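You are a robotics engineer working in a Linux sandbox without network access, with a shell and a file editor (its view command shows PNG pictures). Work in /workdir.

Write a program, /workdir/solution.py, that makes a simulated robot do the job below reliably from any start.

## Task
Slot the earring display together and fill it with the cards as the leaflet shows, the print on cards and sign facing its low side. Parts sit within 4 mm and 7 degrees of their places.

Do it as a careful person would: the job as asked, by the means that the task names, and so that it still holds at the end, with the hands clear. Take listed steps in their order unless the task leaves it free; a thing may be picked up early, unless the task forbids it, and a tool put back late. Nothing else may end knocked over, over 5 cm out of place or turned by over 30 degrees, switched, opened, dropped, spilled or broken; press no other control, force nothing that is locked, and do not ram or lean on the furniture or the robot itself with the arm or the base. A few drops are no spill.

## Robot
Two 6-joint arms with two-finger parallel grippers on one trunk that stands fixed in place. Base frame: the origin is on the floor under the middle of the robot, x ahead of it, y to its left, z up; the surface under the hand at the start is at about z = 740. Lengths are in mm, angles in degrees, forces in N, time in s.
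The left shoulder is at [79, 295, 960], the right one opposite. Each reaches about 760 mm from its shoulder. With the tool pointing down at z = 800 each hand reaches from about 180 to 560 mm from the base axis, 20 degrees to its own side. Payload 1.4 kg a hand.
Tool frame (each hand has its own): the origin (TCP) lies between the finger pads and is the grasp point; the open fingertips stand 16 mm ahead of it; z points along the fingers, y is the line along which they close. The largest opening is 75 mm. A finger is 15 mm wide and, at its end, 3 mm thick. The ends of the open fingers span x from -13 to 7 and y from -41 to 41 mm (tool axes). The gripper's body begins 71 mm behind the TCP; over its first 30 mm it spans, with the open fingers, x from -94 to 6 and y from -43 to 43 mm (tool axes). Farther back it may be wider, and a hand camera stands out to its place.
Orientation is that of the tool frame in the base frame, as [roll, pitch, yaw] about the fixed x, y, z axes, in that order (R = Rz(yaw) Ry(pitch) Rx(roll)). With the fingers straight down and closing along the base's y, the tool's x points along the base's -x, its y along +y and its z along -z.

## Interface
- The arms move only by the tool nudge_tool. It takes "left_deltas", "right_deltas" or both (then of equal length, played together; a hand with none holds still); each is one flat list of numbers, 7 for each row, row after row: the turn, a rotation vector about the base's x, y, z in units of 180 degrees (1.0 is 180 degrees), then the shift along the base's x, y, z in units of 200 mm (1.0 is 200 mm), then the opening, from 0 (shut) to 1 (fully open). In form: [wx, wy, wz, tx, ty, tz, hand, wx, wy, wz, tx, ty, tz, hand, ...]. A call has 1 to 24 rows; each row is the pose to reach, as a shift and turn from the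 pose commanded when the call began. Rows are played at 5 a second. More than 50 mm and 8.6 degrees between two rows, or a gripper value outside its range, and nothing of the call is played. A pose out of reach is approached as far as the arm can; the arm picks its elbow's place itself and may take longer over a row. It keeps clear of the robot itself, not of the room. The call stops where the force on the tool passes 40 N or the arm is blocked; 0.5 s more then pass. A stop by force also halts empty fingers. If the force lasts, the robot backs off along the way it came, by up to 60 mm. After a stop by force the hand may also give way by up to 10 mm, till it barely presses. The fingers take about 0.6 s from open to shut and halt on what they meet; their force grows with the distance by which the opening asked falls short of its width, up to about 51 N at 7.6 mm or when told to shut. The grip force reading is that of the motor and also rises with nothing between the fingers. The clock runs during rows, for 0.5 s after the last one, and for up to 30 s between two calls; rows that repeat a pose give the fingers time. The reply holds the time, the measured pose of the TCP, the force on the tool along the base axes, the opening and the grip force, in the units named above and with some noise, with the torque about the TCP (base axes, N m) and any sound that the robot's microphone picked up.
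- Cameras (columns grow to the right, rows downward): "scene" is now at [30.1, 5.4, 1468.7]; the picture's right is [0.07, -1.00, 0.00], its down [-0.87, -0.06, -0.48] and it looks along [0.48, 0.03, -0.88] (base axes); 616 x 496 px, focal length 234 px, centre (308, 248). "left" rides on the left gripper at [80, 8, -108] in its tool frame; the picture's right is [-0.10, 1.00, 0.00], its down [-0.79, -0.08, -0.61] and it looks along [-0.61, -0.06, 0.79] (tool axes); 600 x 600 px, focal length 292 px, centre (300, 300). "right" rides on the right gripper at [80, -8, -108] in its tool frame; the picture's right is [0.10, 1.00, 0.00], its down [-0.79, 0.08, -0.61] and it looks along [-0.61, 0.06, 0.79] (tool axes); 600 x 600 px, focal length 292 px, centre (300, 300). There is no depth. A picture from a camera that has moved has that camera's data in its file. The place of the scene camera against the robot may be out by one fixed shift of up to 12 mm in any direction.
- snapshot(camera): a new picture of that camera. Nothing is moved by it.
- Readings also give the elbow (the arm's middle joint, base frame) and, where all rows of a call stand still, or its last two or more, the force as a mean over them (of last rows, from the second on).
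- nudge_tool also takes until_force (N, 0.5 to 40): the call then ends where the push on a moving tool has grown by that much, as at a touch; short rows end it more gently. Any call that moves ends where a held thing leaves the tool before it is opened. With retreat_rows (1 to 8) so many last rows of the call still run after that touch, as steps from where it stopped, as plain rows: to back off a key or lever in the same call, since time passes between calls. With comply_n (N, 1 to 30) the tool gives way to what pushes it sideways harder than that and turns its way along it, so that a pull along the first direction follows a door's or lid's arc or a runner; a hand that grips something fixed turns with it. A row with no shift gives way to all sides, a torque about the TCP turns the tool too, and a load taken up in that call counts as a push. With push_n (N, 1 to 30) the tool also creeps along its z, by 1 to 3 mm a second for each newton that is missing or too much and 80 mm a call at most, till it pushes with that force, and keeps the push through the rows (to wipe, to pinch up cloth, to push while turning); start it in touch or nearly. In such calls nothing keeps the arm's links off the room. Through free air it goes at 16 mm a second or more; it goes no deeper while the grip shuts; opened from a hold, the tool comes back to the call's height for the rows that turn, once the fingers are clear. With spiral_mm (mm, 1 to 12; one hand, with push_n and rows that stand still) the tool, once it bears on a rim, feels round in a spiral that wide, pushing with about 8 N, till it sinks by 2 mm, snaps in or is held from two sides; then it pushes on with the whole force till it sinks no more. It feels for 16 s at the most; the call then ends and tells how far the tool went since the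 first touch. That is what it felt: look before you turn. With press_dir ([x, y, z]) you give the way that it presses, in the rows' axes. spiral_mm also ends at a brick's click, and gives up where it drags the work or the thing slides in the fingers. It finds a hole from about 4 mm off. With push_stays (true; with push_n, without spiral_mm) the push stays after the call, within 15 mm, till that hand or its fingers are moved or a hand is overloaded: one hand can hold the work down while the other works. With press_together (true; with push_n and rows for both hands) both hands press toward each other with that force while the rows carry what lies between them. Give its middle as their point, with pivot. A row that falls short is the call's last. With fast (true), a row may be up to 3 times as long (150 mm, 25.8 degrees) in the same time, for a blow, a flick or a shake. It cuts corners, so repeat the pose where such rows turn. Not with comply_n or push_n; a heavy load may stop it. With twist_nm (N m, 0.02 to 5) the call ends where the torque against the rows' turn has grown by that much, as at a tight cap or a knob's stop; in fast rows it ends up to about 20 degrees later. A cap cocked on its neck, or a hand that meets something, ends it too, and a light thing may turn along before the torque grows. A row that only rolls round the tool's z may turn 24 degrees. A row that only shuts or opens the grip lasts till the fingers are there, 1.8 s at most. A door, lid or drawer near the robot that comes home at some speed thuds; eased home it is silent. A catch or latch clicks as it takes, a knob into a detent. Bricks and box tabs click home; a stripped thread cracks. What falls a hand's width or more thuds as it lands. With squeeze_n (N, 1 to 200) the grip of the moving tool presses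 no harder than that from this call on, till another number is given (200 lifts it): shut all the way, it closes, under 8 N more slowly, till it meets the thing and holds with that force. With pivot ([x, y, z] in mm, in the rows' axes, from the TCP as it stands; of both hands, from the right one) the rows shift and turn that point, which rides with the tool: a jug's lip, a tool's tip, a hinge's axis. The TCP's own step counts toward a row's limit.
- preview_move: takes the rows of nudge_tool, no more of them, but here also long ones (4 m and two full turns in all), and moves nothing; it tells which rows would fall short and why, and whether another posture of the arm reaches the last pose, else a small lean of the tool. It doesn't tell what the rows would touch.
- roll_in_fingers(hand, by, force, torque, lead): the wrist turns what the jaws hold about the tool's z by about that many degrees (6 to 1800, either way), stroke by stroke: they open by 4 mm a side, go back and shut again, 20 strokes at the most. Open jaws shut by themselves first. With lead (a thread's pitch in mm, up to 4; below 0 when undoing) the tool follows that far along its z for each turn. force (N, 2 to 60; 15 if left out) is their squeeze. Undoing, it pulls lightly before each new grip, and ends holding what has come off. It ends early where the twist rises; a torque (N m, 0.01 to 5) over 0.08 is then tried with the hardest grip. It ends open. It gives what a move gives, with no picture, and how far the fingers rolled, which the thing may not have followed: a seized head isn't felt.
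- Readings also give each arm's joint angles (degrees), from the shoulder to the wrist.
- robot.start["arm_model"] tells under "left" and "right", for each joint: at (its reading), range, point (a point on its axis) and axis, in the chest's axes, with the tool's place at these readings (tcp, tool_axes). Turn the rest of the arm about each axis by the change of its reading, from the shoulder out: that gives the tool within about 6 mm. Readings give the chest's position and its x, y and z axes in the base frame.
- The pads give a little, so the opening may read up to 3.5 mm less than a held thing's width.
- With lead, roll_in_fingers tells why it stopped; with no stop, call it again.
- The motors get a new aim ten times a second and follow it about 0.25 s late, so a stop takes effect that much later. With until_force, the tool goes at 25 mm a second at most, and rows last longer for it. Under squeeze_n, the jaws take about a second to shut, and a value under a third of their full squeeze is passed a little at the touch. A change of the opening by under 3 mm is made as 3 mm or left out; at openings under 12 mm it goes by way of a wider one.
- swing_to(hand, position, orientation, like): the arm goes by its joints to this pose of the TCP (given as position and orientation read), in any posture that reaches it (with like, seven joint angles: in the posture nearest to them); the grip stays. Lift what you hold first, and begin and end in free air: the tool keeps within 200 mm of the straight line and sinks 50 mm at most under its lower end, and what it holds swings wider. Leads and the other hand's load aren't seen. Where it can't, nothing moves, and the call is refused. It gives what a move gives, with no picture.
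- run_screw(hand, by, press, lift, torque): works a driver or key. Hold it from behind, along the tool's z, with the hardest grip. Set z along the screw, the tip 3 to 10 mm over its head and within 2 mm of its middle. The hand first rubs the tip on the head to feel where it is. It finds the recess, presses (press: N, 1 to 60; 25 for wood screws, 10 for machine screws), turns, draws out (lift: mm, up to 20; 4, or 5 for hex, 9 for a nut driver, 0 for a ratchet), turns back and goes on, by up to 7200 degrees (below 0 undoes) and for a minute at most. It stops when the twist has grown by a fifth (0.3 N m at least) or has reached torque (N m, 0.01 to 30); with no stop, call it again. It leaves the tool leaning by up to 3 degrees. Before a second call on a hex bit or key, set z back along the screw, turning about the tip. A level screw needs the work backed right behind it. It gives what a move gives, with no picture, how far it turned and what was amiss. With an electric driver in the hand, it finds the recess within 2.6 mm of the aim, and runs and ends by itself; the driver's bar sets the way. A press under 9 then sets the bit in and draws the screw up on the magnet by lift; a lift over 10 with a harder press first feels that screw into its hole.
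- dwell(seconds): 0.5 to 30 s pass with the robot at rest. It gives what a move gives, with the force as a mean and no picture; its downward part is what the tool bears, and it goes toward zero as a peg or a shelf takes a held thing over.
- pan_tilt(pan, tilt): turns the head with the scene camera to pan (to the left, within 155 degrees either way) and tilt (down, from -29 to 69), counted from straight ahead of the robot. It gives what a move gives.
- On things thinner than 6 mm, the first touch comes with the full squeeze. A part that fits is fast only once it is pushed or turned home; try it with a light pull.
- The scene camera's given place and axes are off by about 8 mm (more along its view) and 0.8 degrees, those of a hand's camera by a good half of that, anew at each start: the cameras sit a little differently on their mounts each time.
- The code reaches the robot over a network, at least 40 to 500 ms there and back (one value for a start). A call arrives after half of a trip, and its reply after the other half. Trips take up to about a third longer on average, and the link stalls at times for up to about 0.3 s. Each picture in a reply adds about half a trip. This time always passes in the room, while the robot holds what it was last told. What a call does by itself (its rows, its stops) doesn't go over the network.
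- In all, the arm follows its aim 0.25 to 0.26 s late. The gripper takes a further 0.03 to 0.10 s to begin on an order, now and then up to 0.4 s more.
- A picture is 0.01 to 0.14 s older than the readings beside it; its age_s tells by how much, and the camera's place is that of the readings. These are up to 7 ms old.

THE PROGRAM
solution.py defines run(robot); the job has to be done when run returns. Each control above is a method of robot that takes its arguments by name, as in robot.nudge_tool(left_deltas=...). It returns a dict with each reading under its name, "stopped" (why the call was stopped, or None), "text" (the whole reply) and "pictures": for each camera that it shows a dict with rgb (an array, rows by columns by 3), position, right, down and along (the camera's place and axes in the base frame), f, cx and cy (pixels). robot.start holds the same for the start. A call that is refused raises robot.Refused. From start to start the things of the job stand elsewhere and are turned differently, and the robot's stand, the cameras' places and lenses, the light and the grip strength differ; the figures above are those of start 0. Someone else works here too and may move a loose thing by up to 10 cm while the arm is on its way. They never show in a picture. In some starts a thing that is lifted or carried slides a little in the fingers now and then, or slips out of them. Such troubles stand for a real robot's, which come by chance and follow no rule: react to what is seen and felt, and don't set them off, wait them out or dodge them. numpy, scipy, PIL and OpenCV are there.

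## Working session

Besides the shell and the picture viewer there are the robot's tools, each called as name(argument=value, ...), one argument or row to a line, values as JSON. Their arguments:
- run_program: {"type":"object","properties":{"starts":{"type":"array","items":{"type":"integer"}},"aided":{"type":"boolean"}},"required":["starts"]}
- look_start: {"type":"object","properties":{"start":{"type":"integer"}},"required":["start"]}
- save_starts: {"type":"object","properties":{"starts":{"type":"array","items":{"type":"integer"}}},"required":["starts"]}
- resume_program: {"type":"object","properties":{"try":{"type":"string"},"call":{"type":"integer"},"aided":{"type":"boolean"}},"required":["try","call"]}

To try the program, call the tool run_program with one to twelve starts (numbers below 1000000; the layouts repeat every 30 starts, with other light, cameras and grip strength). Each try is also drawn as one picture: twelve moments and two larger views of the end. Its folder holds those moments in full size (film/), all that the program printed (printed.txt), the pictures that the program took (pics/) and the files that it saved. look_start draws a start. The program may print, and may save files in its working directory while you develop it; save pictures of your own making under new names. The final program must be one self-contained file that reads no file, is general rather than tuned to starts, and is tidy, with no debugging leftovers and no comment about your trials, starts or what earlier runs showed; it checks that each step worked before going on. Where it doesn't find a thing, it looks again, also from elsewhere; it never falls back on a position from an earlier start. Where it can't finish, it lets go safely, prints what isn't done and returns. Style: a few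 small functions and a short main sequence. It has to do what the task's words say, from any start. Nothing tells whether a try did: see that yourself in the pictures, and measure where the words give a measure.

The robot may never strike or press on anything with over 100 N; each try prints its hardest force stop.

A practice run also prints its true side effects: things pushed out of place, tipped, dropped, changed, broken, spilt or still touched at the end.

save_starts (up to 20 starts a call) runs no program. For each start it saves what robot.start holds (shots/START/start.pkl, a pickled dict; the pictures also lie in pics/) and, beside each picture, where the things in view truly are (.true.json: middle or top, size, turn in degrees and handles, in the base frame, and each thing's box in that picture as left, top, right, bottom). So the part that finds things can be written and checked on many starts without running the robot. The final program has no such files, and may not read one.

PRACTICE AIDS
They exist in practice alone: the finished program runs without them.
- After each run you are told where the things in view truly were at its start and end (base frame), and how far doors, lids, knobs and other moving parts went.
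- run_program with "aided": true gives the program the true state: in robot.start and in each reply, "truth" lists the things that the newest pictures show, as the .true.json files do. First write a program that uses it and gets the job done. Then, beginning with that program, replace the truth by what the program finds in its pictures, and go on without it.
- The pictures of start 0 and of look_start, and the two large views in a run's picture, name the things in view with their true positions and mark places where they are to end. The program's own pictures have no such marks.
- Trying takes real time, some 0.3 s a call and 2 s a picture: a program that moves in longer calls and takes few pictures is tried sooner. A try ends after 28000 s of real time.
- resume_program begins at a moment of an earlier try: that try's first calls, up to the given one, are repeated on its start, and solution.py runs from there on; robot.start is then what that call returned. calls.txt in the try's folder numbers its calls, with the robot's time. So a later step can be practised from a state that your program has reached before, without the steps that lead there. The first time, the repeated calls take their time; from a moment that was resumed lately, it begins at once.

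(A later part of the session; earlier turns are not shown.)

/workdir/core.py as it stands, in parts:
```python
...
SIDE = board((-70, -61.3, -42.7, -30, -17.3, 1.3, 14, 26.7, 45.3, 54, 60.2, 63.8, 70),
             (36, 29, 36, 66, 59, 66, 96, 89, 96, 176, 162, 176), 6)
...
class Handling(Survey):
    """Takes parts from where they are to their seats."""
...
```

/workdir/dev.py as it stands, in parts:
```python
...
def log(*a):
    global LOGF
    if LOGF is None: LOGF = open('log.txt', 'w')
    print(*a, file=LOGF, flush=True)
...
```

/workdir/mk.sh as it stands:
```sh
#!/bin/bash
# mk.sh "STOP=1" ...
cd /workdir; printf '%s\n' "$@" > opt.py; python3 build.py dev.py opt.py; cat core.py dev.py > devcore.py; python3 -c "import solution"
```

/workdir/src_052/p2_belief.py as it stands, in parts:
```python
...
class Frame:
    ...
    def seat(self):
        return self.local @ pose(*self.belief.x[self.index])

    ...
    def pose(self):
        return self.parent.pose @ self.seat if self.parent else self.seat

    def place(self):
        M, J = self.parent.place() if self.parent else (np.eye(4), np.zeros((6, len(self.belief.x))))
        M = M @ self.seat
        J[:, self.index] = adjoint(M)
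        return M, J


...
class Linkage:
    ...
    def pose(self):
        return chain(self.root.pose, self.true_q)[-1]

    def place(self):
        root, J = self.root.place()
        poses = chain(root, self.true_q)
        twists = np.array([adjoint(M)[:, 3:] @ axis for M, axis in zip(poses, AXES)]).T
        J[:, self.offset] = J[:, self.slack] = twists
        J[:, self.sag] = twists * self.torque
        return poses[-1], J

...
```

View /workdir/v/m.png

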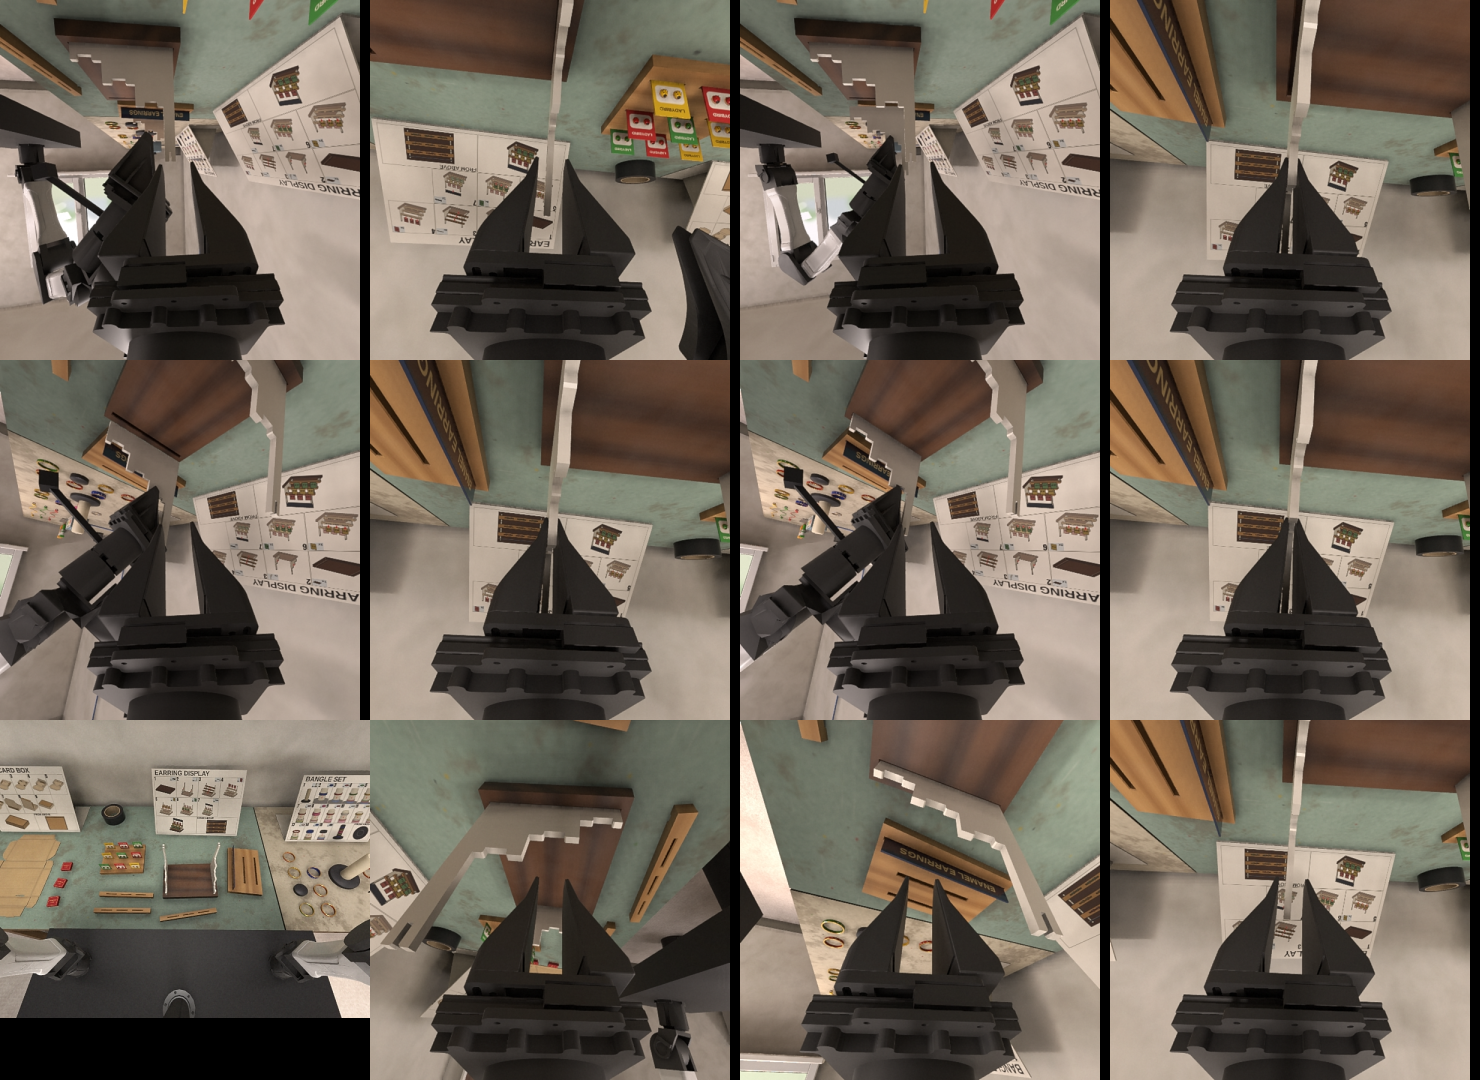

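```bash
cd /workdir && cat src/p3_vision.py; grep -n "BASE" -A6 src/p1_geometry.py | head -60
```

```text
# ---------------------------------------------------------------- finding edges in pictures

# log(red / green), log(blue / green), and how far from these a colour may be
COLOURS = {"wood": (0.25, -0.42, 0.25), "walnut": (0.25, -0.22, 0.25), "white": (0.08, -0.13, 0.18),
           "red": (1.0, -0.15, 0.55), "yellow": (0.22, -1.1, 0.5), "green": (-0.42, -0.65, 0.4),
           "blue": (-0.05, 0.15, 0.3), "black": (0.06, -0.1, 0.3), "table": (-0.12, -0.10, 0.16)}
PLAIN_TABLE = (-0.08, 0, -0.12)
CARD_COLOURS = ("red", "yellow", "green")


def likeness(rgb, colour):
    """From 0 to 1: how well pixels go with a colour, whatever the shade."""
    red, blue, room = COLOURS[colour]
    logs = np.log(np.maximum(rgb, 0) + 6)
    off = ((logs[..., 0] - logs[..., 1] - red) ** 2 + (logs[..., 2] - logs[..., 1] - blue) ** 2) / room ** 2
    like = 1 / (1 + off ** 2)
    if colour in ("black", "white"):
        bright = np.clip((rgb[..., 1] - 55) / 30, 0, 1)
        like *= bright if colour == "white" else 1 - bright
    return like


def uncast(rgb, cast):
    """Pixels rid of a colour cast, which is given as logarithms."""
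    return (rgb + 6) * np.exp(-np.clip(cast, -0.25, 0.25), dtype=np.float32) - 6


class Lens:
    def __init__(self, f=292.0, cx=300.0, cy=300.0):
        self.f, self.centre = f, np.array([cx, cy]) - 0.5

    def project(self, points):
        return points[..., :2] / np.maximum(points[..., 2:], 1) * self.f + self.centre


class View(Lens):
    """A picture with its camera, less a colour cast."""

    def __init__(self, picture, camera, cast=0.0):
        super().__init__(picture["f"], picture["cx"], picture["cy"])
        self.camera, self.rgb = camera, uncast(cv2.GaussianBlur(picture["rgb"].astype(np.float32), (0, 0), 0.5), cast)

    def at(self, pixels):
        pixels = pixels.astype(np.float32)
        return cv2.remap(self.rgb, pixels[..., 0], pixels[..., 1], cv2.INTER_LINEAR, borderMode=cv2.BORDER_REPLICATE)


class Outline:
    """The edge points of a shape that a view shows, and how a small move of the shape shifts them."""

    def __init__(self, view, shape, seen, solids):
        R, eye = seen[:3, :3], inv(seen)[:3, 3]
        points = moved(seen, shape.points)
        pixels = view.project(points)
        facing = ((eye - shape.points)[:, None] * shape.normals).sum(2) > 0
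        rays = points / np.maximum(points[:, 2:], 1)
        line = np.cross(rays, shape.along @ R.T)
        line /= np.maximum(norm(line[:, :2], axis=1, keepdims=True), 1e-6)
        rate = line @ R * view.f / np.maximum(points[:, 2:], 1)
        faces = -(rate[:, None] * shape.normals[:, ::-1]).sum(2) * shape.widths
        outward = -np.sign(np.where(facing[:, 0], faces[:, 0], faces[:, 1]))[:, None]
        crease = facing.all(1)
        keep = (facing.any(1) & (points[:, 2] > 30) & (pixels > 4).all(1) & (pixels < 2 * view.centre - 4).all(1)
                & ~(crease & (abs(faces).min(1) < 2.5)) & (norm(np.cross(unit(points), shape.along @ R.T), axis=1) > 0.15))
        if len(solids) and keep.any():
            keep[keep] = ~hidden(eye, shape.points[keep], solids)
        self.pixels, self.across, self.crease = pixels[keep], (line[:, :2] * outward)[keep], crease[keep]
        self.points, rate = shape.points[keep], (rate * outward)[keep]
        self.rates = np.c_[rate, np.cross(self.points, rate) * RAD]
        self.edge = shape.edge[keep]
        self.mates = np.bincount(self.edge, minlength=1)[self.edge]
        self.share = self.mates ** -0.5 / max((self.mates ** -0.5).sum(), 1e-9)

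    def information(self, found=1.0):
        weight = found / (0.16 + 0.05 * self.mates)
        return weight, self.rates.T @ (self.rates * weight[:, None])

    def search(self, view, colour, reach):
        """For each point, the offsets and merits of the likeliest edges across it."""
        steps = np.arange(-reach - 3, reach + 3.1, 0.5)
        pixels = self.pixels[:, None] + steps[:, None] * self.across[:, None]
        along = (self.across[:, ::-1] * (-1, 1))[:, None]
        rgb = (view.at(pixels - along) + view.at(pixels) + view.at(pixels + along)) / 3
        slope = norm(rgb[:, 6:-4] - rgb[:, 4:-6], axis=2)
        like = likeness(rgb, colour)
        inner, outer = np.maximum(like[:, 2:-10], like[:, :-12]), like[:, 10:-2]
        left, peak, right = slope[:, :-2], slope[:, 1:-1], slope[:, 2:]
        inner, outer = inner[:, :peak.shape[1]], outer[:, :peak.shape[1]]
        contrast = (peak / (rgb[:, 6:-6].mean(2) + 30)) ** 2
        merit = contrast / (contrast + 0.07 ** 2) * ((peak > left) & (peak >= right))
        merit *= 0.1 + 0.9 * inner * np.where(self.crease[:, None], outer, 1 - 0.3 * outer)
        offsets = steps[6:-6] + 0.25 * (left - right) / np.minimum(left - 2 * peak + right, -1e-6)
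        best = np.argsort(-merit, axis=1)[:, :2 + int(reach // 8)]
        return np.take_along_axis(offsets, best, 1), np.take_along_axis(merit, best, 1)


def align(outline, offsets, merits, root, prior, reach):
    """The moves (as root @ z, z near prior) that lay most of an outline on found edges, the best first."""
    A = outline.rates @ root
    blur = max(reach / 8, 0.6)

    def agreement(z, width):
        return merits / (1 + ((offsets - (z @ A.T)[..., None]) / width) ** 2) ** 2

    def worth(z, width):
        return 60 * agreement(z, width).max(2) @ outline.share - 0.5 * ((z - prior) ** 2).sum(1)

    z = np.zeros((1, 6))
    if reach > 3:
        tried = prior + 1.3 * np.random.default_rng(0).normal(size=(int(40 * reach), 6))
        z = np.r_[z, tried[np.argsort(-worth(tried, 2 * blur))[:int(6 + reach ** 2 / 40)]]]
    for width in np.geomspace(1.3 * blur + 0.4, 1, 10):
        found = agreement(z, width)
        target = (found ** 2 * offsets).sum(2) / ((found ** 2).sum(2) + 1e-12)
        weight = outline.information()[0] * found.max(2) / width ** 2
        z = np.linalg.solve(A.T @ (weight[..., None] * A) + np.eye(6), ((weight * target) @ A + prior)[..., None])[..., 0]
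    found, chosen = agreement(z, 1.5).max(2), []
    for k in np.argsort(-worth(z, 1)):
        if len(chosen) < 1 + reach // 12 and all(abs(A @ (z[k] - z[other])).max() > 3 for other in chosen):
            chosen.append(k)
    return [(z[k], found[k], target[k]) for k in chosen]


Match = namedtuple("Match", "quality surprise seen information pull")


def match(view, thing, solids, loose=0.0):
    """The best place for a thing's outline near where it is believed to be, or None if it is not in view."""
    root = np.linalg.cholesky(thing.belief.spread(view.camera, thing) + np.diag(np.square(loose) + np.full(6, 1e-6)))

    def refine(seen, total, limit):
        outline = Outline(view, thing.shape, seen, solids)
        if len(outline.pixels) >= 6:
            reach = np.clip(np.ceil(3 * norm(outline.rates @ root, axis=1).max() + 1), 3, limit)
            for z, found, target in align(outline, *outline.search(view, thing.colour, reach), root, -total, reach):
                if limit > 3:
                    yield from refine(seen @ pose(*(root @ z)), total + z, 20 if reach > 40 else 6 if reach > 6 else 3)
                else:
                    weight, information = outline.information(found)
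                    yield Match(found @ outline.share, (total + z) @ (total + z), seen, information, outline.rates.T @ (weight * target))
    matches = refine(thing.belief.between(view.camera, thing)[0], np.zeros(6), 100)
    return max(matches, key=lambda m: 120 * m.quality - m.surprise, default=None)


def fit(view, thing, solids, least=0.3, loose=None):
    """Correct the belief by a thing's outline, and give the share of it that was found.

    Where that is poor, or where a hand holds the thing, it may have shifted by about loose.
    """
    solids = moved(inv(thing.pose), solids)
    best = match(view, thing, solids)
    if best is None:
        return None
    if loose is not None and (best.quality < 0.6 or best.surprise > 25 or isinstance(thing.parent, Linkage)):
        wider = match(view, thing, solids, loose)
        if wider and wider.quality > 0.45 and 120 * (wider.quality - best.quality) - wider.surprise + best.surprise > 16:
            thing.doubt(loose)
            best = wider
    if best.quality < least or best.surprise > 50:
        return 0.0
    thing.belief.observe(view.camera, thing, best.seen, best.information, best.pull)
    return best.quality


def contrast(view, lines, solids):
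    """How much more the first of three lines differs from the other two than these do; None if they are out of sight."""
    pixels = view.project(moved(inv(view.camera.pose), lines))
    covered = hidden(view.camera.pose[:3, 3], lines.reshape(-1, 3), solids).reshape(3, -1)
    along, across = unit(pixels[0, -1] - pixels[0, 0]), pixels[1] - pixels[2]
    seen = ((abs(pixels - view.centre) < view.centre).all(2) & ~covered).all(0) & (abs(across @ (along[1], -along[0])) > 6)
    if seen.mean() < 0.25:
        return None
    logs = np.log(view.at(pixels)[:, seen].mean(1) + 6)
    return norm(logs[1:] - logs[0], axis=1).min() - norm(logs[1] - logs[2])


# ---------------------------------------------------------------- finding things on the table

TABLE_Z = 740.0
CELL = 3.0
CORNER = np.array([90.0, -750.0])
CELLS = np.dstack(np.mgrid[:300, :500]) * CELL + CORNER


def cell_of(points):
    index = np.clip(np.round((points[..., :2] - CORNER) / CELL).astype(int), 0, np.array(CELLS.shape[:2]) - 1)
    return index[..., 0], index[..., 1]


def grown(mask, size):
    cells = 2 * int(abs(size) / CELL) + 1
    disc = cv2.getStructuringElement(cv2.MORPH_ELLIPSE, (cells, cells))
    return (cv2.dilate if size > 0 else cv2.erode)(mask.astype(np.float32), disc)


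def uncovered(view, solids):
    """The pixels that none of the solids covers."""
    mask = np.ones(view.rgb.shape[:2], np.uint8)
    for corners in moved(inv(view.camera.pose), solids):
        if corners[:, 2].min() > 5:
            cv2.fillConvexPoly(mask, cv2.convexHull(view.project(corners).round().astype(np.int32)), 0)
    return mask


def from_above(view, height, solids):
    """The picture laid on a level over the table, and the cells that the solids leave in sight."""
    points = moved(inv(view.camera.pose), np.dstack([CELLS, np.full(CELLS.shape[:2], TABLE_Z + height)]))
    pixels = view.project(points).astype(np.float32)
    sight = cv2.remap(uncovered(view, solids), pixels[..., 0], pixels[..., 1], cv2.INTER_NEAREST)
    return view.at(pixels), (sight > 0) & (points[..., 2] > 50)


def bare(rgb, sight):
    """The cells that show the bare table, and the logarithms of its usual red share, brightness and blue share."""
    logs = np.log(cv2.blur(rgb, (2, 2)) + 6)
    looks = logs - logs[..., 1:2] * (1, 0, 1)
    weight = sight * likeness(rgb, "table") * (norm(CELLS - (430, 0), axis=2) < 400)
    usual = np.median(looks[weight >= 0.6 * weight.max()], 0)
    return (abs(looks - usual) < (0.07, 0.45, 0.1)).all(2), usual


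def colour_cast(picture, camera, solids):
    """The cast that the light and a camera give to its pictures, judged by the table in one of them."""
    cast = np.zeros(3)
    for _ in range(3):
        cast += (bare(*from_above(View(picture, camera, cast), 0, solids))[1] - PLAIN_TABLE) * (1, 0, 1)
    return cast


def candidates(view, thing, solids, count=5):
    """The likeliest places on the table of a block of this thing's size and colour."""
    length, width, height = thing.shape.size
    rgb, sight = from_above(view, height, solids)
    table, usual = bare(rgb, sight)
    shade = rgb[..., 1] / (np.exp(usual[1]) - 6)
    like = likeness(rgb, thing.colour) * np.clip((0.9 - shade if thing.colour == "walnut" else shade - 0.45) / 0.25, 0, 1)
    signed = (np.where(table, -1, like) * sight).astype(np.float32)
    reach = int(np.hypot(length, width) / 2 / CELL) + 8
    offsets = np.dstack(np.mgrid[-reach:reach + 1, -reach:reach + 1]) * CELL
    yaws, scores = np.arange(0, 180, 3), []
    for yaw in yaws:
        outside = (abs(offsets @ pose(rz=yaw)[:2, :2]) - (length / 2, width / 2)).max(2)
        inside, ring = (outside < -1) & (outside > -30), (outside > 4) & (outside < 16)
        kernel = (inside / inside.sum() - ring / ring.sum()).astype(np.float32)
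        scores.append(cv2.filter2D(signed, -1, kernel, borderType=cv2.BORDER_CONSTANT))
    best, turn, places = np.max(scores, 0), np.argmax(scores, 0), []
    for _ in range(count):
        at = np.unravel_index(best.argmax(), best.shape)
        if best[at] > 0.5:
            places.append((best[at], pose(*CELLS[at], rz=yaws[turn[at]])))
        best[norm(CELLS - CELLS[at], axis=2) < 0.5 * width + 15] = 0
    return places


def lay_of_land(view, known):
    """Where the table is free to lay things on, and how high unknown things may stand on it and beside it."""
    rgb, sight = from_above(view, 0, known)
    free = np.maximum(grown(grown(bare(rgb, sight)[0], -4), 4), grown(~sight & (abs(CELLS[..., 1]) < 650), 7))
    labels, stats = cv2.connectedComponentsWithStats(grown(grown(free, 13), -13).astype(np.uint8))[1:3]
    free = labels == 1 + stats[1:, cv2.CC_STAT_AREA].argmax()
    eye = view.camera.pose[:3, 3]
    standing, heights = ~free, np.zeros(free.shape)
    for height in range(20, 301, 20):
        heights[standing] = height
        standing = standing & ~free[cell_of(eye[:2] + (CELLS - eye[:2]) / (1 - height / (eye[2] - TABLE_Z)))]
    broad = grown(grown(free, -25), 25) > 0
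    front = np.percentile(CELLS[broad.argmax(0), 0, 0][broad.any(0)], 50)
    middle = CELLS[..., 1][broad & (CELLS[..., 0] < front + 150)]
    beside = np.maximum(middle.min() - CELLS[..., 1], CELLS[..., 1] - middle.max())
    heights = np.where(beside > -50, np.minimum(heights, np.clip(1.5 * beside - 50, 30, 220)), heights)
    heights = np.minimum(heights, np.maximum(0.5 * CELLS[..., 0], 200))
    heights[CELLS[..., 0] < front + 45] = 0
    return free, TABLE_Z + grown(heights, 7)


# ---------------------------------------------------------------- finding a part that has fallen

def balanced(rgb, table):
    """A picture without its colour cast, judged by pixels that show the table."""
    if len(table) < 200:
        return rgb
    logs = np.log(table + 6)
    cast = np.median(logs - logs[:, 1:2], 0) - (COLOURS["table"][0], 0, COLOURS["table"][1])
    return uncast(rgb, cast)


def skyline(solids):
    """How high the table and these solids on it reach in each cell."""
    tops = np.full(CELLS.shape[:2], TABLE_Z, np.float32)
    for corners in sorted(solids, key=lambda corners: corners[:, 2].max()):
        cv2.fillConvexPoly(tops, cv2.convexHull(np.c_[cell_of(corners)[::-1]].astype(np.int32)), corners[:, 2].max())
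    return grown(tops, 7)


class Clue:
    """Where a picture shows a part's colour in front of known things of other colours, and how far it sees there."""

    def __init__(self, view, colour, solids, alike, ground):
        self.lens, self.camera = view, view.camera.pose
        eye, rays = self.camera[:3, 3], self.rays(*np.mgrid[2:view.rgb.shape[0]:4, 2:view.rgb.shape[1]:4])
        solids = np.concatenate([solids, [block((-999, 2000), (-2000, 2000), (0, TABLE_Z))]])
        self.depth = 1500 * np.array([depths(eye, eye + 1500 * row, solids) for row in rays])
        ends = eye + rays * self.depth[..., None]
        known = np.where(ends[..., 2] < TABLE_Z + 3, ground[cell_of(ends)], ends[..., 2] < TABLE_Z + 130)
        known &= (self.depth < 1400) & (ends[..., 0] > PLATE[..., 0].max() + 10)
        rgb = balanced(view.rgb, view.rgb[2::4, 2::4][known & (ends[..., 2] < TABLE_Z + 3)])
        rival = np.max([likeness(rgb, other) for other in ("table", "wood", "walnut") if other != colour], 0)
        signed = np.tanh(4 * (likeness(rgb, colour) - np.maximum(rival, 0.35)))
        if colour in CARD_COLOURS:
            signed = np.maximum(signed, 1.3 * likeness(rgb, "white") - 1)
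        if colour == "blue":  # dark and glossy: at a glancing view it mirrors what it stands on
            signed = np.maximum(signed, -np.clip(rgb[..., 1] / 30 - 1.7, 0, 1))
        signed = np.minimum(signed, cv2.resize(known.astype(np.float32), signed.shape[::-1]))
        self.signed = np.pad((signed * cv2.erode(uncovered(view, alike), np.ones((3, 3))))[1:-1, 1:-1], 1)

    def rays(self, rows, columns):
        flat = (np.stack([columns, rows], -1) - self.lens.centre) / self.lens.f
        return np.concatenate([flat, np.ones_like(flat[..., :1])], -1) @ self.camera[:3, :3].T

    def spots(self, random, count):
        """Random points over the table that the picture shows in the colour."""
        rows, columns = np.nonzero(self.signed > 0.5)
        chosen = random.integers(max(len(rows), 1), size=count * (len(rows) > 0))
        rows, columns = rows[chosen], columns[chosen]
        rays = self.rays(rows, columns)
        nearer = random.exponential(25, len(rows)) * random.integers(2, size=len(rows))
        return self.camera[:3, 3] + rays * (self.depth[rows // 4, columns // 4] - nearer)[:, None]

    def merit(self, places, points, areas, near):
        """For each place of a skin, the area near a point that it would account for, less that which it would belie."""
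        seen = inv(self.camera) @ places
        points = points @ seen[:, :3, :3].transpose(0, 2, 1) + seen[:, None, :3, 3]
        depth = np.maximum(points[..., 2], 30)
        size = np.maximum(-(areas @ seen[:, :3, :3].transpose(0, 2, 1) * points).sum(2), 0) / depth ** 3
        columns, rows = np.clip(self.lens.project(points).round(), 0, np.array(self.signed.shape[::-1]) - 1).astype(int).T
        shown = depth < self.depth[rows // 4, columns // 4].T + 10
        return (self.signed[rows, columns].T * shown * size).sum(1) * max(moved(inv(self.camera), near)[2], 100) ** 2


def likeliest(clues, shape, guesses, allowed, tops, random):
    """The place of a shape that goes best with the clues and rests on something, among those whose middles are allowed; or None."""
    points, areas = skin(shape.solids)
    middle = points.mean(0)
    spots = np.concatenate([clue.spots(random, 20000) for clue in clues])
    spots = random.permutation(spots[allowed(spots)])[:4000]
    if len(spots) < 10:
        return None

    def poses(turns, shifts):
        M = np.tile(np.eye(4), (len(shifts), 1, 1))
        M[:, :3, :3], M[:, :3, 3] = turns.as_matrix(), shifts
        return M

    def merit(places):
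        placed = points @ places[:, :3, :3].transpose(0, 2, 1) + places[:, None, :3, 3]
        sunk = np.maximum(TABLE_Z - 2 - placed[..., 2].min(1), 0)
        aloft = np.maximum((placed[..., 2] - tops[cell_of(placed)]).min(1) - 10, 0)
        shown = sum(clue.merit(places, points, areas, near) for clue in clues)
        return (shown - (sunk + aloft) * norm(areas, axis=1).sum() / 150) * allowed(placed.mean(1))
    near = np.median(spots, 0)
    turns = random.uniform(-180, 180, (len(spots), 3))
    turns[::2, :2] = random.choice((-90, 0, 90), len(turns[::2]))[:, None] * (1, 0)
    turns = Rotation.from_euler("xyz", turns, degrees=True)
    places = np.concatenate([guesses, poses(turns, spots - turns.apply(random.choice(points, len(spots))))])
    places = places[np.argsort(-merit(places))]
    for count, size in zip(np.geomspace(60, 4, 30).astype(int), np.geomspace(shape.size.max() / 4, 1, 30)):
        steps = random.normal(0, size, (count * 20, 6)) * random.integers(2, size=(count * 20, 6))
        steps[::20] = 0
        radii = norm(np.cross(points[:, None] - middle, np.eye(3)), axis=2).max(0)
        turns = Rotation.from_rotvec(steps[:, 3:] / radii)
        tried = places[:count].repeat(20, 0) @ poses(turns, steps[:, :3] + middle - turns.apply(middle))
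        merits = merit(tried).reshape(count, 20)
        places = tried.reshape(count, 20, 4, 4)[np.arange(count), merits.argmax(1)][np.argsort(-merits.max(1))]
    return places[0] if merits.max() > 0 else None
198:BASE = slab(232, 160, 22, 2)
199-SIDE = board((-70, -61.3, -42.7, -30, -17.3, 1.3, 14, 26.7, 45.3, 54, 60.2, 63.8, 70),
200-             (36, 29, 36, 66, 59, 66, 96, 89, 96, 176, 162, 176), 6)
201-RAIL = slab(228, 18, 18)
202-CARD = slab(42, 1.5, 58)
203-SIGN = slab(216, 3, 44)
204-CARD_HOLDER = slab(194, 156, 16)
```

```bash
cd /workdir && cat dev.py | sed -n 1,260p | cut -c1-220
```

```text
# ================= DEV ONLY
import pickle, zlib, io, time, traceback, os, sys
np.set_printoptions(precision=2, suppress=True, linewidth=200)
SH = dict(BASE=BASE, SIDE=SIDE, RAIL=RAIL, CARD=CARD, SIGN=SIGN, CARD_HOLDER=CARD_HOLDER, SIDE_HOLDER=SIDE_HOLDER)
LOGF = None; FUSE = []; SLIP = {}; RS = np.random.default_rng()
ALLH = list(HANDLES.values()) + sum(HOLDS.values(), [])
def log(*a):
    global LOGF
    if LOGF is None: LOGF = open('log.txt', 'w')
    print(*a, file=LOGF, flush=True)
class Rob:
    def __init__(s, r): s.r = r; s.start = r.start; s.Refused = r.Refused; s.n = 0; s.t = 0; s.last = None; s.pic = None
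    def slip(s, kw):
        arm, far = FUSE; key = arm.name + '_deltas'
        if not arm.held: FUSE.clear()
        if key not in kw or not FUSE: return s.r.nudge_tool(**kw)
        R = np.reshape(kw[key], (-1, 7)); c = np.cumsum(norm(np.diff(np.r_[[np.zeros(3)], R[:, 3:6]], axis=0), axis=1)) * 200
        if c[-1] < far or len(R) < 3: FUSE[1] -= c[-1]; return s.r.nudge_tool(**kw)
        k = min(int(np.argmax(c >= far)), 20); R = R[np.minimum(np.r_[:k + 2, k + 1], len(R) - 1)]; R[k:, 6] = max(arm.opening + 5, 12) / 75; FUSE.clear()
        s.r.nudge_tool(**{key: R.ravel().tolist()}); r = dict(s.r.nudge_tool(**{key: ([0.] * 6 + [R[-1, 6]]) * 4})); s.n += 1
        r['stopped'] = f'INJECTED ({arm.name} hand): left the tool'; r['text'] = fmt(r[arm.name + '_position']); return r
    def __getattr__(s, k):
        def f(**kw):
            r = s.slip(kw) if k == 'nudge_tool' and FUSE else getattr(s.r, k)(**kw); s.n += 1; s.t = r.get('t', s.t); s.last = r
            if k == 'snapshot': s.pic = r['pictures'][kw['camera']]
            if r.get('stopped'): log('   STOPPED', s.n, r['stopped'], r['text'][:300])
            elif k == 'nudge_tool':
                odd = [l for l in r['text'].split('\n') if l.strip() and not l.startswith(('left_', 'right_', 't:', 'chest', 'head pan', 'left joints', 'right joints'))]
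                key = ''.join(c for c in str(odd) if not c.isdigit())
                if key != getattr(Rob, 'key', '[]'): log('   TEXT', s.n, odd)
                Rob.key = key
            return r
        return f
def dumps(o):
    b = io.BytesIO(); p = pickle.Pickler(b)
    def pid(x):
        if isinstance(x, Rob) or type(x).__name__ == 'Fake': return 'robot'
        if isinstance(x, type) and x.__name__ in globals() and x is globals()[x.__name__] and x.__module__ == Bench.__module__: return 'G' + x.__name__
        if isinstance(x, Handle): return next((f'H{k}' for k, v in enumerate(ALLH) if v is x), None)
        if isinstance(x, Shape): return next((k for k, v in SH.items() if v is x), None)
    p.persistent_id = pid; p.dump(o); return zlib.compress(b.getvalue(), 1)
def loads(b, robot=None):
    u = pickle.Unpickler(io.BytesIO(zlib.decompress(b)))
    u.persistent_load = lambda k: robot if k == 'robot' else SH[k] if k in SH else ALLH[int(k[1:])] if k[0] == 'H' else globals()[k[1:]]
    return u.load()
Arm.force = property(lambda s: np.array((getattr(s.robot, 'last', None) or {}).get(s.name + '_force', [0, 0, 0])))
def fmt(v): return '[' + ' '.join(f'{x:.1f}' for x in v) + ']'
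def trace(cls, name, say):
    f = getattr(cls, name)
    def g(s, *a, **k):
        t0 = time.process_time(); r = f(s, *a, **k)
        m = say(s, r, *a, **k)
        if m: log(f' {s.robot.n} t{s.robot.t:.0f} {name} {m}' + (f' cpu{time.process_time()-t0:.0f}' if time.process_time() - t0 > 3 else ''))
        return r
    setattr(cls, name, g)
_view = Bench.view
def view(s, arm=None):
    v = _view(s, arm); v.n, v.pic = s.robot.n, s.robot.pic; return v
Bench.view = view
_look = Bench.look
SAVE = True
def look(s, view):
    if SAVE:
        fr, h = s.free, s.heights; s.free = s.heights = None
        who = next((a.name for a in s.arms if a.camera is view.camera), 'scene')
        open(f'look{view.n:04d}.z', 'wb').write(dumps((s, who, {k: (cv2.imencode('.jpg', v, [1, 97])[1] if k == 'rgb' else v) for k, v in view.pic.items()})))
        s.free, s.heights = fr, h
    return _look(s, view)
Bench.look = look
def short(t): return {'holder of the sides': 'stand', 'card holder': 'holder'}.get(t.name, t.name.split()[0][:4]) + ('*' if isinstance(t.parent, Arm) else '')
trace(Bench, 'look', lambda s, r, v: next((a.name for a in s.arms if a.camera is v.camera), 'scene') + ' ' + ' '.join(f'{short(t)}{q*100:.0f}' for t, q in r.items() if q is not None and (t.shape is not CARD or t.parent i
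trace(Survey, 'locate', lambda s, r, v, t: f'{t.name} {r} {fmt(unpose(t.pose)[[0,1,5]])}')
def tilt(g): return f'{fmt(g[:3,3])} tilt{np.degrees(np.arctan2(g[0,2],-g[2,2])):.0f} flip{int(g[1,1]<0)}'
trace(Handling, 'plan', lambda s, r, p, *g, **k: sys._getframe(2).f_code.co_name in ('take', 'reseat', 'draw_holder', 'take_up') and f'{p.name} ' + (f'{r.arm.name} {tilt(r.grip)} lean{np.degrees(np.arcsin(r.grip[2,1])):.
trace(Handling, 'hold', lambda s, r, p, near: f'{p.name} o{p.handle.opening} ' + (f'{r.arm.name} {tilt(r.grip)} lean{np.degrees(np.arcsin(r.grip[2,1])):.0f} m{r.merit:.1f}' if r else 'None'))
trace(Handling, 'fingertip', lambda s, r, p, st: f'{p.name} {r[0].name} {fmt(moved(r[1][0], np.array([0,0,16.])))} -> {fmt(moved(r[1][-1], np.array([0,0,16.])))} z{r[1][0][2,2]:.2f}')
trace(Handling, 'close_on', lambda s, r, p, pl: f'{p.name} {r} w{pl.arm.opening:.1f}' + (f' off{fmt(unpose(pl.grip@p.seat))}' if r else ''))
_off = Seat.offset
def soff(s, part):
    r = _off(s, part); a = part.parent; who = sys._getframe(1).f_code.co_name
    if who == 'never': log(f'   {who} {part.name} off{fmt(r)}' + (f' F{fmt(a.force)}' if isinstance(a, Arm) else ''))
    return r
Seat.offset = soff
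def endstr(seat, part): o = seat.ends(part)[1]; return f'{fmt(o[0])} {fmt(o[1])} r{_off(seat, part)[3]:.1f}'
_ph = Handling.press_home
def ph(s, arm, part, seat, point):
    s.curseat = seat; log('   DOWN', part.name, endstr(seat, part)); _ph(s, arm, part, seat, point); s.curseat = None
Handling.press_home = ph
_bear = Handling.bear
def bear(s, arm, part, pushes, **k):
    who = sys._getframe(1).f_code.co_name; _bear(s, arm, part, pushes, **k); seat = s.seats[part] if who in ('square', 'tamp') else s.curseat
    R = seat.pose[:3, :3]
    log('  ', 'squared' if who == 'square' else 'pressed' if k else 'eased', ' '.join(fmt(f @ R) for p, f in pushes), '->', endstr(seat, part), f'lean{s.lean():.1f}' if part.shape in (RAIL, SIGN) else '')
Handling.bear = bear
trace(Display, 'raking', lambda s, r, rail: f'ease{s.ease(rail, level(rail.pose)):.1f} ' + f'{fmt(unpose(rail.pose)[[0,1,5]])} ' + (f'{r.arm.name} {tilt(r.grip)} lean{np.degrees(np.arcsin(r.grip[2,1])):.0f} n{len(r.goal)
trace(Handling, 'centre', lambda s, r, arm, seat: endstr(seat, s.sign))
trace(Display, 'rake', lambda s, r, rail, p: f'-> {fmt(unpose(rail.pose)[[0,1,5]])} wanted {fmt(unpose(p.goal[-1])[[0,1,5]])}')
_al = Arm.alight
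def al(s, tool, up):
    _al(s, tool, up)
    s.errs = getattr(s, 'errs', 0) + 1
Arm.alight = al
def hov(s, r, goal, grip, *tol, **k):
    n, s.errs = s.errs, 0
    return f'{s.name} n{n} {fmt(unpose(inv(goal)@s.pose@inv(grip)))}'
trace(Arm, 'hover', hov)
trace(Arm, 'pull', lambda s, r, tool, **k: sys._getframe(2).f_code.co_name in ('haul', 'draw_holder') and f'{s.name} {fmt(unpose(inv(tool)@s.pose))} F{fmt(s.force)}')
trace(Bench, 'go', lambda s, r, arm, way: way and f'{arm.name} n{len(way)} q{way[-1].round().astype(int).tolist()}' + (f' err{fmt(arm.true_q-way[-1])} bias{fmt(arm.bias)}' if abs(arm.true_q-way[-1]).max() > 1.2 or abs(ar
trace(Display, 'choose_path', lambda s, r: f'{fmt(unpose(r[-1])[[0,1,5]])} n{len(r)} rails{len(s.in_the_way(r)[0])}')
trace(Display, 'hauling', lambda s, r, p: f'{r.arm.name} {fmt(r.grip[:3,3])} {len(r.goal)}/{len(p)}')
def state(d): return (f'LEAN{d.lean():.1f} ' if len(d.seats) > 1 else '') + ' '.join(f'{short(p)} h{s.height(p):.1f} x{s.offset(p)[0]:.1f} r{s.offset(p)[3]:.1f};' for p, s in d.seats.items() if p.shape is not CARD or p i
_mend = Handling.mend
def mend(s):
    if sys._getframe(1).f_code.co_name in ('fit_in', 'check'): log('  STATE', state(s))
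    _mend(s)
Handling.mend = mend
_rs = Handling.reseat
def reseat(s, p):
    log('  RESEAT', p.name, fmt(s.seats[p].offset(p))); _rs(s, p); log('  STATE', state(s))
Handling.reseat = reseat
_rec = Rescue.recover
def recover(s):
    log('  RECOVER', s.robot.n, getattr(s, 'why', None)); open(f'ckr{s.robot.n}.z', 'wb').write(dumps((s, 0, s.robot.n))); _rec(s)
Rescue.recover = recover
def lie(p): return f'mid{fmt(middle(p))} x{fmt(p.pose[:3,0]*10)} y{fmt(p.pose[:3,1]*10)} z{fmt(p.pose[:3,2]*10)}'
trace(Rescue, 'find_fallen', lambda s, r, p: f'{p.name} {lie(p)} oriented{s.oriented}')
trace(Rescue, 'orient', lambda s, r, v, p: f'{lie(p)} oriented{s.oriented}')
trace(Rescue, 'transfer', lambda s, r, g, p: f'{g.name} good{r[0] is HANDLES[p.shape]} {tilt(r[1])} q{r[2].round().tolist()}')
trace(Rescue, 'hand_over', lambda s, r, p: f'{p.name} now {p.parent.name}')
trace(Handling, 'pinch', lambda s, r, arm, p, *a: (p.handle is not HANDLES[p.shape] or not r or all(a.held for a in s.arms)) and f'{p.name} {arm.name} {r} w{arm.opening:.1f}/{p.handle.width} F{fmt(arm.force)}')

_ti = Trouble.__init__
def ti(s, m): _ti(s, m); log('  TROUBLE', m[:150])
Trouble.__init__ = ti
_lift = Handling.lift
def lift(s, arm, part):
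    if sys._getframe(2).f_code.co_name == 'take' and RS.random() < SLIP.get(part.shape, 0): FUSE[:] = arm, RS.uniform(15, 80) if RS.random() < .35 else RS.uniform(80, 380); log('  FUSE', part.name, int(FUSE[1]))
    _lift(s, arm, part)
Handling.lift = lift
_ins = Handling.insert
def ins(s, *a): FUSE.clear(); _ins(s, *a)
Handling.insert = ins
STIR = 0; TAMP = 0
_tu = Rescue.take_up
def tu(s, part):
    if RS.random() < STIR and not getattr(part, 'stirred', 0): part.stirred = 1; s.misses = [(None, None)] * 3; log('  FORCED STIR')
    _tu(s, part)
Rescue.take_up = tu
HIGH = []; _hh = Seat.height
def hh(s, p): return HIGH.pop() if HIGH and sys._getframe(1).f_code.co_name == 'tamp' else _hh(s, p)
Seat.height = hh
_sr = Display.set_rails
def sr(s):
    _sr(s)
    if not getattr(s, 'tamped', 0):
        s.tamped = 1
        if RS.random() < TAMP:
            rail = s.rails[RS.integers(3)]; seat = s.seats[rail]; HIGH[:] = 3.0, 3.0
            log('  FORCED TAMP', state(s))
            try: s.tamp(rail, seat, moved(rail.pose, np.array([RS.choice([-100, 100]), 0, 0.])))
            finally: HIGH.clear()
            log('  STATE', state(s))
Display.set_rails = sr
def lifts(s): return ' '.join(fmt(s.seats[r].ends(r)[1][:, 2]) for r in s.rails + [s.sign] if r in s.seats)
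trace(Display, 'sway', lambda s, r: f'{r:.2f} lean{s.lean():.1f} lifts {lifts(s)} x{fmt([(inv(s.base.pose) @ r.pose)[0, 3] for r in s.rails + [s.sign] if r in s.seats])}')
RESUME = None; STOP = 99; EXTRA = None
T0 = time.time(); DONE = [0]
class Halt(Exception): pass
def stepper(name, number):
    f = getattr(Display, name)
    def g(s, *a):
        k = number + (CARD_COLOURS.index(a[0]) if a else 0)
        if k >= STOP: raise Halt
        if k >= DONE[0]: log('STEP', k, name, 'call', s.robot.n, 't', s.robot.t, 'real', int(time.time() - T0), 'cpu', int(time.process_time()))
        f(s, *a)
        if k >= DONE[0]: DONE[0] = k + 1; open(f'ck{k + 1:02d}.z', 'wb').write(dumps((s, k + 1, s.robot.n)))
    setattr(Display, name, g)
for _k, _n in ((0, 'survey'), (1, 'set_base'), (2, 'set_sides'), (3, 'set_rails'), (4, 'set_cards'), (8, 'set_sign'), (9, 'check')): stepper(_n, _k)
def run(robot):
    rob = Rob(robot); d = Display(rob)
    try:
        for step in (d.survey, d.set_base, d.build): d.persist(step)
        print('done t', int(rob.t), 'real', int(time.time() - T0), d.undone())
    except Halt:
        if EXTRA: EXTRA(d)
    except Exception as e:
        log(traceback.format_exc()); print('FAILED in', DONE[0], repr(e)[:200])
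        open('ckfail.z', 'wb').write(dumps((d, DONE[0], rob.n)))
        if isinstance(e, (Trouble, robot.Refused)): log('GIVE UP'); d.give_up()
```

```bash
cd /workdir && grep -n -B7 -A1 "TROUBLE" runs/054_start179/log.txt | cut -c1-250 | head -90; sed -n 115,228p src/p9_job.py
```

```text
343- 626 t1080 hover right n1 [-1.3 0.1 0.7 0.2 0.3 -0.2]
344- 628 t1083 close_on rail True w17.6 off[0.7 -0.0 -0.4 -0.0 -2.2 0.0]
345- 630 t1092 go left n1 q[-11, 22, 108, 55, -52, 79]
346- 634 t1095 look left base74 stand75 rail71 rail68 rail*62 side63 side50
347- 634 t1095 look right base65 rail73 rail91 rail*76 side44 side70
348-   DOWN rail [-0.2 -0.0 0.2] [-0.1 -0.2 8.2] r-0.1
349-   TEXT 635 ['right hand out of reach, approached as far as the arm can: row 2 (row 2: the arm would meet the other arm; short by 5.0 mm and 1.0 degrees)']
350:  TROUBLE the right arm cannot go that far
351-   TEXT 636 []
352- 640 t1100 look left base73 stand77 rail74 rail66 rail*62 side63 side51
353- 640 t1100 look right base65 rail71 rail91 rail*78 side45 side68
354-   pressed [-4.8 -0.0 -2.0] [-0.0 0.0 -7.0] -> [-0.2 -0.0 0.1] [-0.2 -0.3 7.6] r-0.2 lean0.2
355-   TEXT 641 ['right hand out of reach, approached as far as the arm can: row 3 (row 3: the arm would meet the other arm; short by 13.0 mm and 3.0 degrees)']
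356:  TROUBLE the right arm cannot go that far
357-   TEXT 642 []
358- 646 t1106 look left base72 stand76 rail73 rail65 rail*61 side62 side51
359- 646 t1106 look right base65 rail71 rail91 rail*78 side46 side69
360-   pressed [-4.8 -0.0 -2.0] [-0.0 0.0 -11.9] -> [-0.2 0.0 0.1] [-0.2 -0.3 7.3] r-0.2 lean0.2
361-   TEXT 647 ['right hand out of reach, approached as far as the arm can: row 3 (row 3: the arm would meet the other arm; short by 6.0 mm and 1.0 degrees)']
362:  TROUBLE the right arm cannot go that far
363-   TEXT 648 []
364- 652 t1113 look left base72 stand72 rail69 rail66 rail*62 side61 side53
365- 652 t1113 look right base67 rail73 rail90 rail*78 side44 side66
366-   pressed [-4.8 -0.0 -2.0] [-0.0 0.0 -16.1] -> [-0.4 0.0 0.1] [-0.2 -0.3 5.7] r-0.1 lean0.3
367-   TEXT 653 ['right hand out of reach, approached as far as the arm can: row 4 (row 4: the arm would meet the other arm; short by 12.0 mm and 3.0 degrees)']
368:  TROUBLE the right arm cannot go that far
369-   TEXT 654 []
--
616- 1149 t1890 look right base70 holder66 stand75 rail60 rail75 rail66 side57 side73 sign66 yell73 gree33 yell66 gree44 red73 gree*73 red56 yell67
617- 1149 t1890 look left base73 stand70 rail73 rail70 side44 rail67 sign95 yell63 yell65 gree*56 gree72 red70
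618-   DOWN green card [-0.6 -0.2 0.0] [-0.6 -0.0 -0.1] r-0.3
619- 1155 t1896 look right base71 holder65 stand76 rail62 rail73 rail64 side56 side75 sign66 yell73 gree34 yell69 gree44 red72 gree*70 red57 yell72
620- 1155 t1896 look left base73 stand68 rail73 rail71 side48 rail66 sign95 yell61 yell64 gree*53 gree71 red73
621-   pressed [-0.0 0.1 -5.0] -> [-0.6 -0.1 -0.2] [-0.6 0.1 -0.4] r-0.5 
622-   TEXT 1158 ['left hand out of reach, approached as far as the arm can: row 2 (row 2: the arm would meet the other arm; short by 6.0 mm and 0.0 degrees)']
623:  TROUBLE the left arm cannot go that far
624-  RECOVER 1158 None
625:  TROUBLE the left arm cannot go that far
626:  TROUBLE the left arm cannot go that far
627-  RECOVER 1164 None
628:  TROUBLE the left arm cannot go that far
629-   TEXT 1170 []
    def ease(self, rail, place):
        """How easy a rail would be to take from a place."""
        best = -9
        for plan in sorted(self.takings(rail, place @ inv(level(rail.pose))), key=lambda plan: plan.cost - plan.spare / 2):
            merit = plan.spare / 2 - plan.cost
            if merit + 8 > best and (room := self.bare_way(plan.arm, rail, place, place @ plan.grip)[1]) > 0:
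                best = max(best, merit + min(room, 8))
        return best

    def raking(self, rail):
        """The best way of drawing a rail over the table to where it is easier to take, or None."""
        others, now, options = self.solids(rail), self.ease(rail, level(rail.pose)), []
        for here in (level(rail.pose), level(rail.pose) @ pose(rz=180)) if now < 7 else ():
            path = list(itertools.takewhile(lambda place: gap(moved(place @ pose(y=12), RAIL.solids), others) > 6, slide([here, here @ pose(y=100)])))
            gains = [self.ease(rail, place) - now - k / 4 for k, place in enumerate(path)]
            for arm in (arm for arm in self.arms if not arm.held and max(gains, default=0) > 3):
                clear = self.clearance(arm, [rail], alone=True)
                for cost, hook in HOOKS:
                    spare = reach(arm, here @ hook)
                    steps = list(itertools.takewhile(lambda place: min(spare, reach(arm, place @ hook)) > 1
                                                     and clear(arm.joints(place @ hook), jaws(0)) > 2, path))
                    if max(gains[:len(steps)], default=0) > 3:
                        last = np.argmax(gains[:len(steps)])
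                        options.append(Plan(arm, hook, cost, spare, [here] + path[:last + 1], gains[last] + spare / 4 - cost))
        for plan in sorted(options, key=lambda plan: -plan.merit):
            if all(self.hook_way(plan.arm, rail, place @ plan.grip)[1] > 2 for place in (plan.goal[0], plan.goal[-1])):
                return plan
        return None

    def hook_way(self, arm, rail, tool):
        return self.way_out(arm, self.clearance(arm, [rail], alone=True), tool, jaws(0), 6)

    def rake(self, rail, plan):
        arm, before = plan.arm, level(rail.pose)
        way = self.hook_way(arm, rail, plan.goal[0] @ plan.grip)[0]
        arm.grip(0)
        self.travel(arm, way[-1], way)
        if self.confirm(arm, rail):
            path = [level(rail.pose) @ inv(before) @ place for place in plan.goal]
            way = self.hook_way(arm, rail, path[0] @ plan.grip)[0] or way
            arm.follow(way[::-1], pace=12)
            arm.follow([arm.joints(raised(place, -2) @ plan.grip) for place in path], pace=7)
            rail.put(self.table, self.lying(path[-1]), ROUGH)
            arm.follow(self.hook_way(arm, rail, path[-1] @ plan.grip)[0] or [arm.joints(raised(arm.pose, 30))], pace=16)
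            self.confirm(arm, rail)

    def bring_near(self, rail):
        """Rake a rail nearer to the hands if it is awkward to take where it lies."""
        for _ in range(3):
            if rail.parent is not self.table or not (plan := self.raking(rail)):
                return
            self.rake(rail, plan)

    def lay_bys(self, rail, swept):
        """Places where a rail is easy to take and out of the way of the base, the best first."""
        others, places = self.solids(rail), []
        tried = self.random.uniform((230, -560, -180), (600, 560, 180), (8000, 3))
        for _ in range(2):
            for x, y, yaw in tried:
                place = pose(x, y, self.table.pose[2, 3], rz=yaw)
                solids = moved(place, RAIL.solids)
                if self.free[cell_of(footprint(place, RAIL, 13))].all() and (room := min(gap(solids, others, 36) + 9, gap(solids, swept, 45))) > 0:
                    spare = max(reach(arm, place @ grip) for arm in self.arms for _, grip in HANDLES[RAIL].grips[:2])
                    places.append((room / 10 + min(room - 35, 0) / 2 + spare - norm((place - rail.pose)[:3, 3]) / 150, room, place))
            places.sort(key=lambda p: -p[0])
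            tried = [unpose(place)[[0, 1, 5]] + self.random.normal(0, (10, 10, 4)) for _, _, place in places[:60] * 30]
        return [place for _, room, place in places if room > 22]

    def put_aside(self, rail, swept):
        """Lay a rail out of the way of the base; one that is in a hand already may at worst go to any free place."""
        self.bring_near(rail)
        places = self.lay_bys(rail, swept) + (self.lay_bys(rail, NOTHING) if rail.parent in self.arms else [])
        for first in range(0, len(places), 4):
            if self.plan(rail, places[first:first + 4]):
                arm, goal = self.take(rail, lambda: places[first:first + 4])
                way = self.carry(arm, rail, goal)
                self.look(self.view(arm))
                arm.follow(way, pace=16)
                arm.hover(raised(goal, 5), inv(rail.seat), (4, 4, 2.5, 1.5, 0.8, 3))
                arm.pull(raised(arm.pose, goal[2, 3] - rail.pose[2, 3] - 2))
                self.release(arm, rail, self.table)
                return self.confirm(arm, rail)
        self.site = None
        raise Trouble("there is no room to put a rail aside")

    def hauling(self, path):
        """The hold on an end wall of the base that takes it farthest along a path."""
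        best = -99, None
        for plan in self.takings(self.base):
            arm, clear, steps = plan.arm, self.clearance(plan.arm, [self.base], alone=True), 0
            for place in path:
                q = arm.joints(place @ plan.grip)
                if arm.leeway(q) < 4 or clear(q, jaws(22)) < 7:
                    break
                steps += 1
            merit = steps + plan.spare / 4 - plan.cost
            if steps and merit > best[0] and self.bare_way(arm, self.base, None, self.base.pose @ plan.grip)[1] > 2:
                best = merit, plan._replace(goal=path[:steps])
        if best[1] is None:
            raise Trouble("the base is out of reach")
        return best[1]

    def haul(self, plan):
        """Slide the base by an end wall."""
        base, arm = self.base, plan.arm
        self.travel(arm, arm.true_q, [arm.joints(place @ plan.grip) for place in plan.goal])
        if not self.close_on(base, plan):
            return False
        for place in plan.goal + plan.goal[-1:] * 4:
            if place is not plan.goal[-1] or norm(unpose(inv(place) @ base.pose)[[0, 1, 5]]) > 3:
                arm.pull(place @ inv(base.seat))
        self.release(arm, base, self.table)
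        return self.confirm(arm, base)
```

```bash
cd /workdir && sed -n 622,645p runs/054_start179/log.txt | cut -c1-200; cat >> dev.py <<'E'
SHIFT = 0
_ins2 = Handling.insert
def ins2(s, arm, part, seat):
    if SHIFT and part.shape is SIDE and len(s.seats) == 1 and not getattr(s, 'shifted', 0):
        s.shifted = 1
        s.base.local = s.base.local @ pose(-np.sign(seat.place[0, 3]) * SHIFT); log('  SHIFTED')
    _ins2(s, arm, part, seat)
Handling.insert = ins2
E
sed -n '/^class Frame/,/^class Thing/p' src/p2_belief.py; ./mk.sh STOP=3 SAVE=False SHIFT=13
```

```text
   TEXT 1158 ['left hand out of reach, approached as far as the arm can: row 2 (row 2: the arm would meet the other arm; short by 6.0 mm and 0.0 degrees)']
  TROUBLE the left arm cannot go that far
  RECOVER 1158 None
  TROUBLE the left arm cannot go that far
  TROUBLE the left arm cannot go that far
  RECOVER 1164 None
  TROUBLE the left arm cannot go that far
   TEXT 1170 []
 1171 t1925 go left n2 q[55, -8, 98, 72, 0, 0]
 1173 t1932 go right n1 q[-55, -8, 98, 72, 0, 0]
 1175 t1934 look scene base79 holder70 stand78 rail74 rail81 rail73 side61 side80 sign0 yell47 red55 gree48 gree55 red52 yell57 yell59 red54 gree64
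STEP 6 set_cards call 1175 t 1933.6 real 2451 cpu 181
STEP 8 set_sign call 1175 t 1933.6 real 2451 cpu 182
 1175 t1934 plan sign right [0.0 0.0 42.0] tilt-36 flip1 lean0
 1178 t1944 go right n1 q[27, -1, 142, 4, -7, 11]
 1180 t1946 look right base86 stand74 rail75 side69 rail75 side38 sign57 red81 red69 red65 yell60
 1183 t1951 look right base85 stand74 rail78 side69 side47 sign59 rail84 red88 red74 red53
 1184 t1954 hover right n1 [1.0 0.5 0.2 0.1 -0.1 -0.2]
 1186 t1956 close_on sign True w1.9 off[2.7 -0.0 -0.8 -0.0 -0.6 -0.0]
 1189 t1970 go right n3 q[37, 18, 87, 44, 20, -28]
 1193 t1973 look left holder85
 1193 t1973 look right base75 holder79 rail73 side53 rail64 sign*66 yell73 yell73 red71 gree77 gree58 yell62
 1196 t1983 go left n1 q[-18, -5, 107, 57, -54, 63]
 1200 t1986 look left stand65 base88 rail63 side56 rail70 rail67 sign*59 side44 yell55 red71 red74 gree46 yell72 red86 gree82
class Frame:
    """A place, known roughly against its parent."""

    def __init__(self, belief, parent, local, sigma):
        self.belief, self.parent, self.local = belief, parent, local
        self.index = belief.add(sigma)

    def put(self, parent, local, sigma):
        self.parent, self.local = parent, local
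        self.belief.fade(self.index, 0, sigma)

    def doubt(self, sigma):
        self.belief.fade(self.index, 1, sigma)

    def turn(self, M):
        """Count the same place from other axes."""
        belief, A = self.belief, adjoint(inv(M))
        self.local = self.local @ M
        belief.x[self.index], belief.P[self.index] = A @ belief.x[self.index], A @ belief.P[self.index]
        belief.P[:, self.index] = belief.P[:, self.index] @ A.T

    @property
    def seat(self):
        return self.local @ pose(*self.belief.x[self.index])

    @property
    def pose(self):
        return self.parent.pose @ self.seat if self.parent else self.seat

    def place(self):
        M, J = self.parent.place() if self.parent else (np.eye(4), np.zeros((6, len(self.belief.x))))
        M = M @ self.seat
        J[:, self.index] = adjoint(M)
        return M, J


class Thing(Frame):
```

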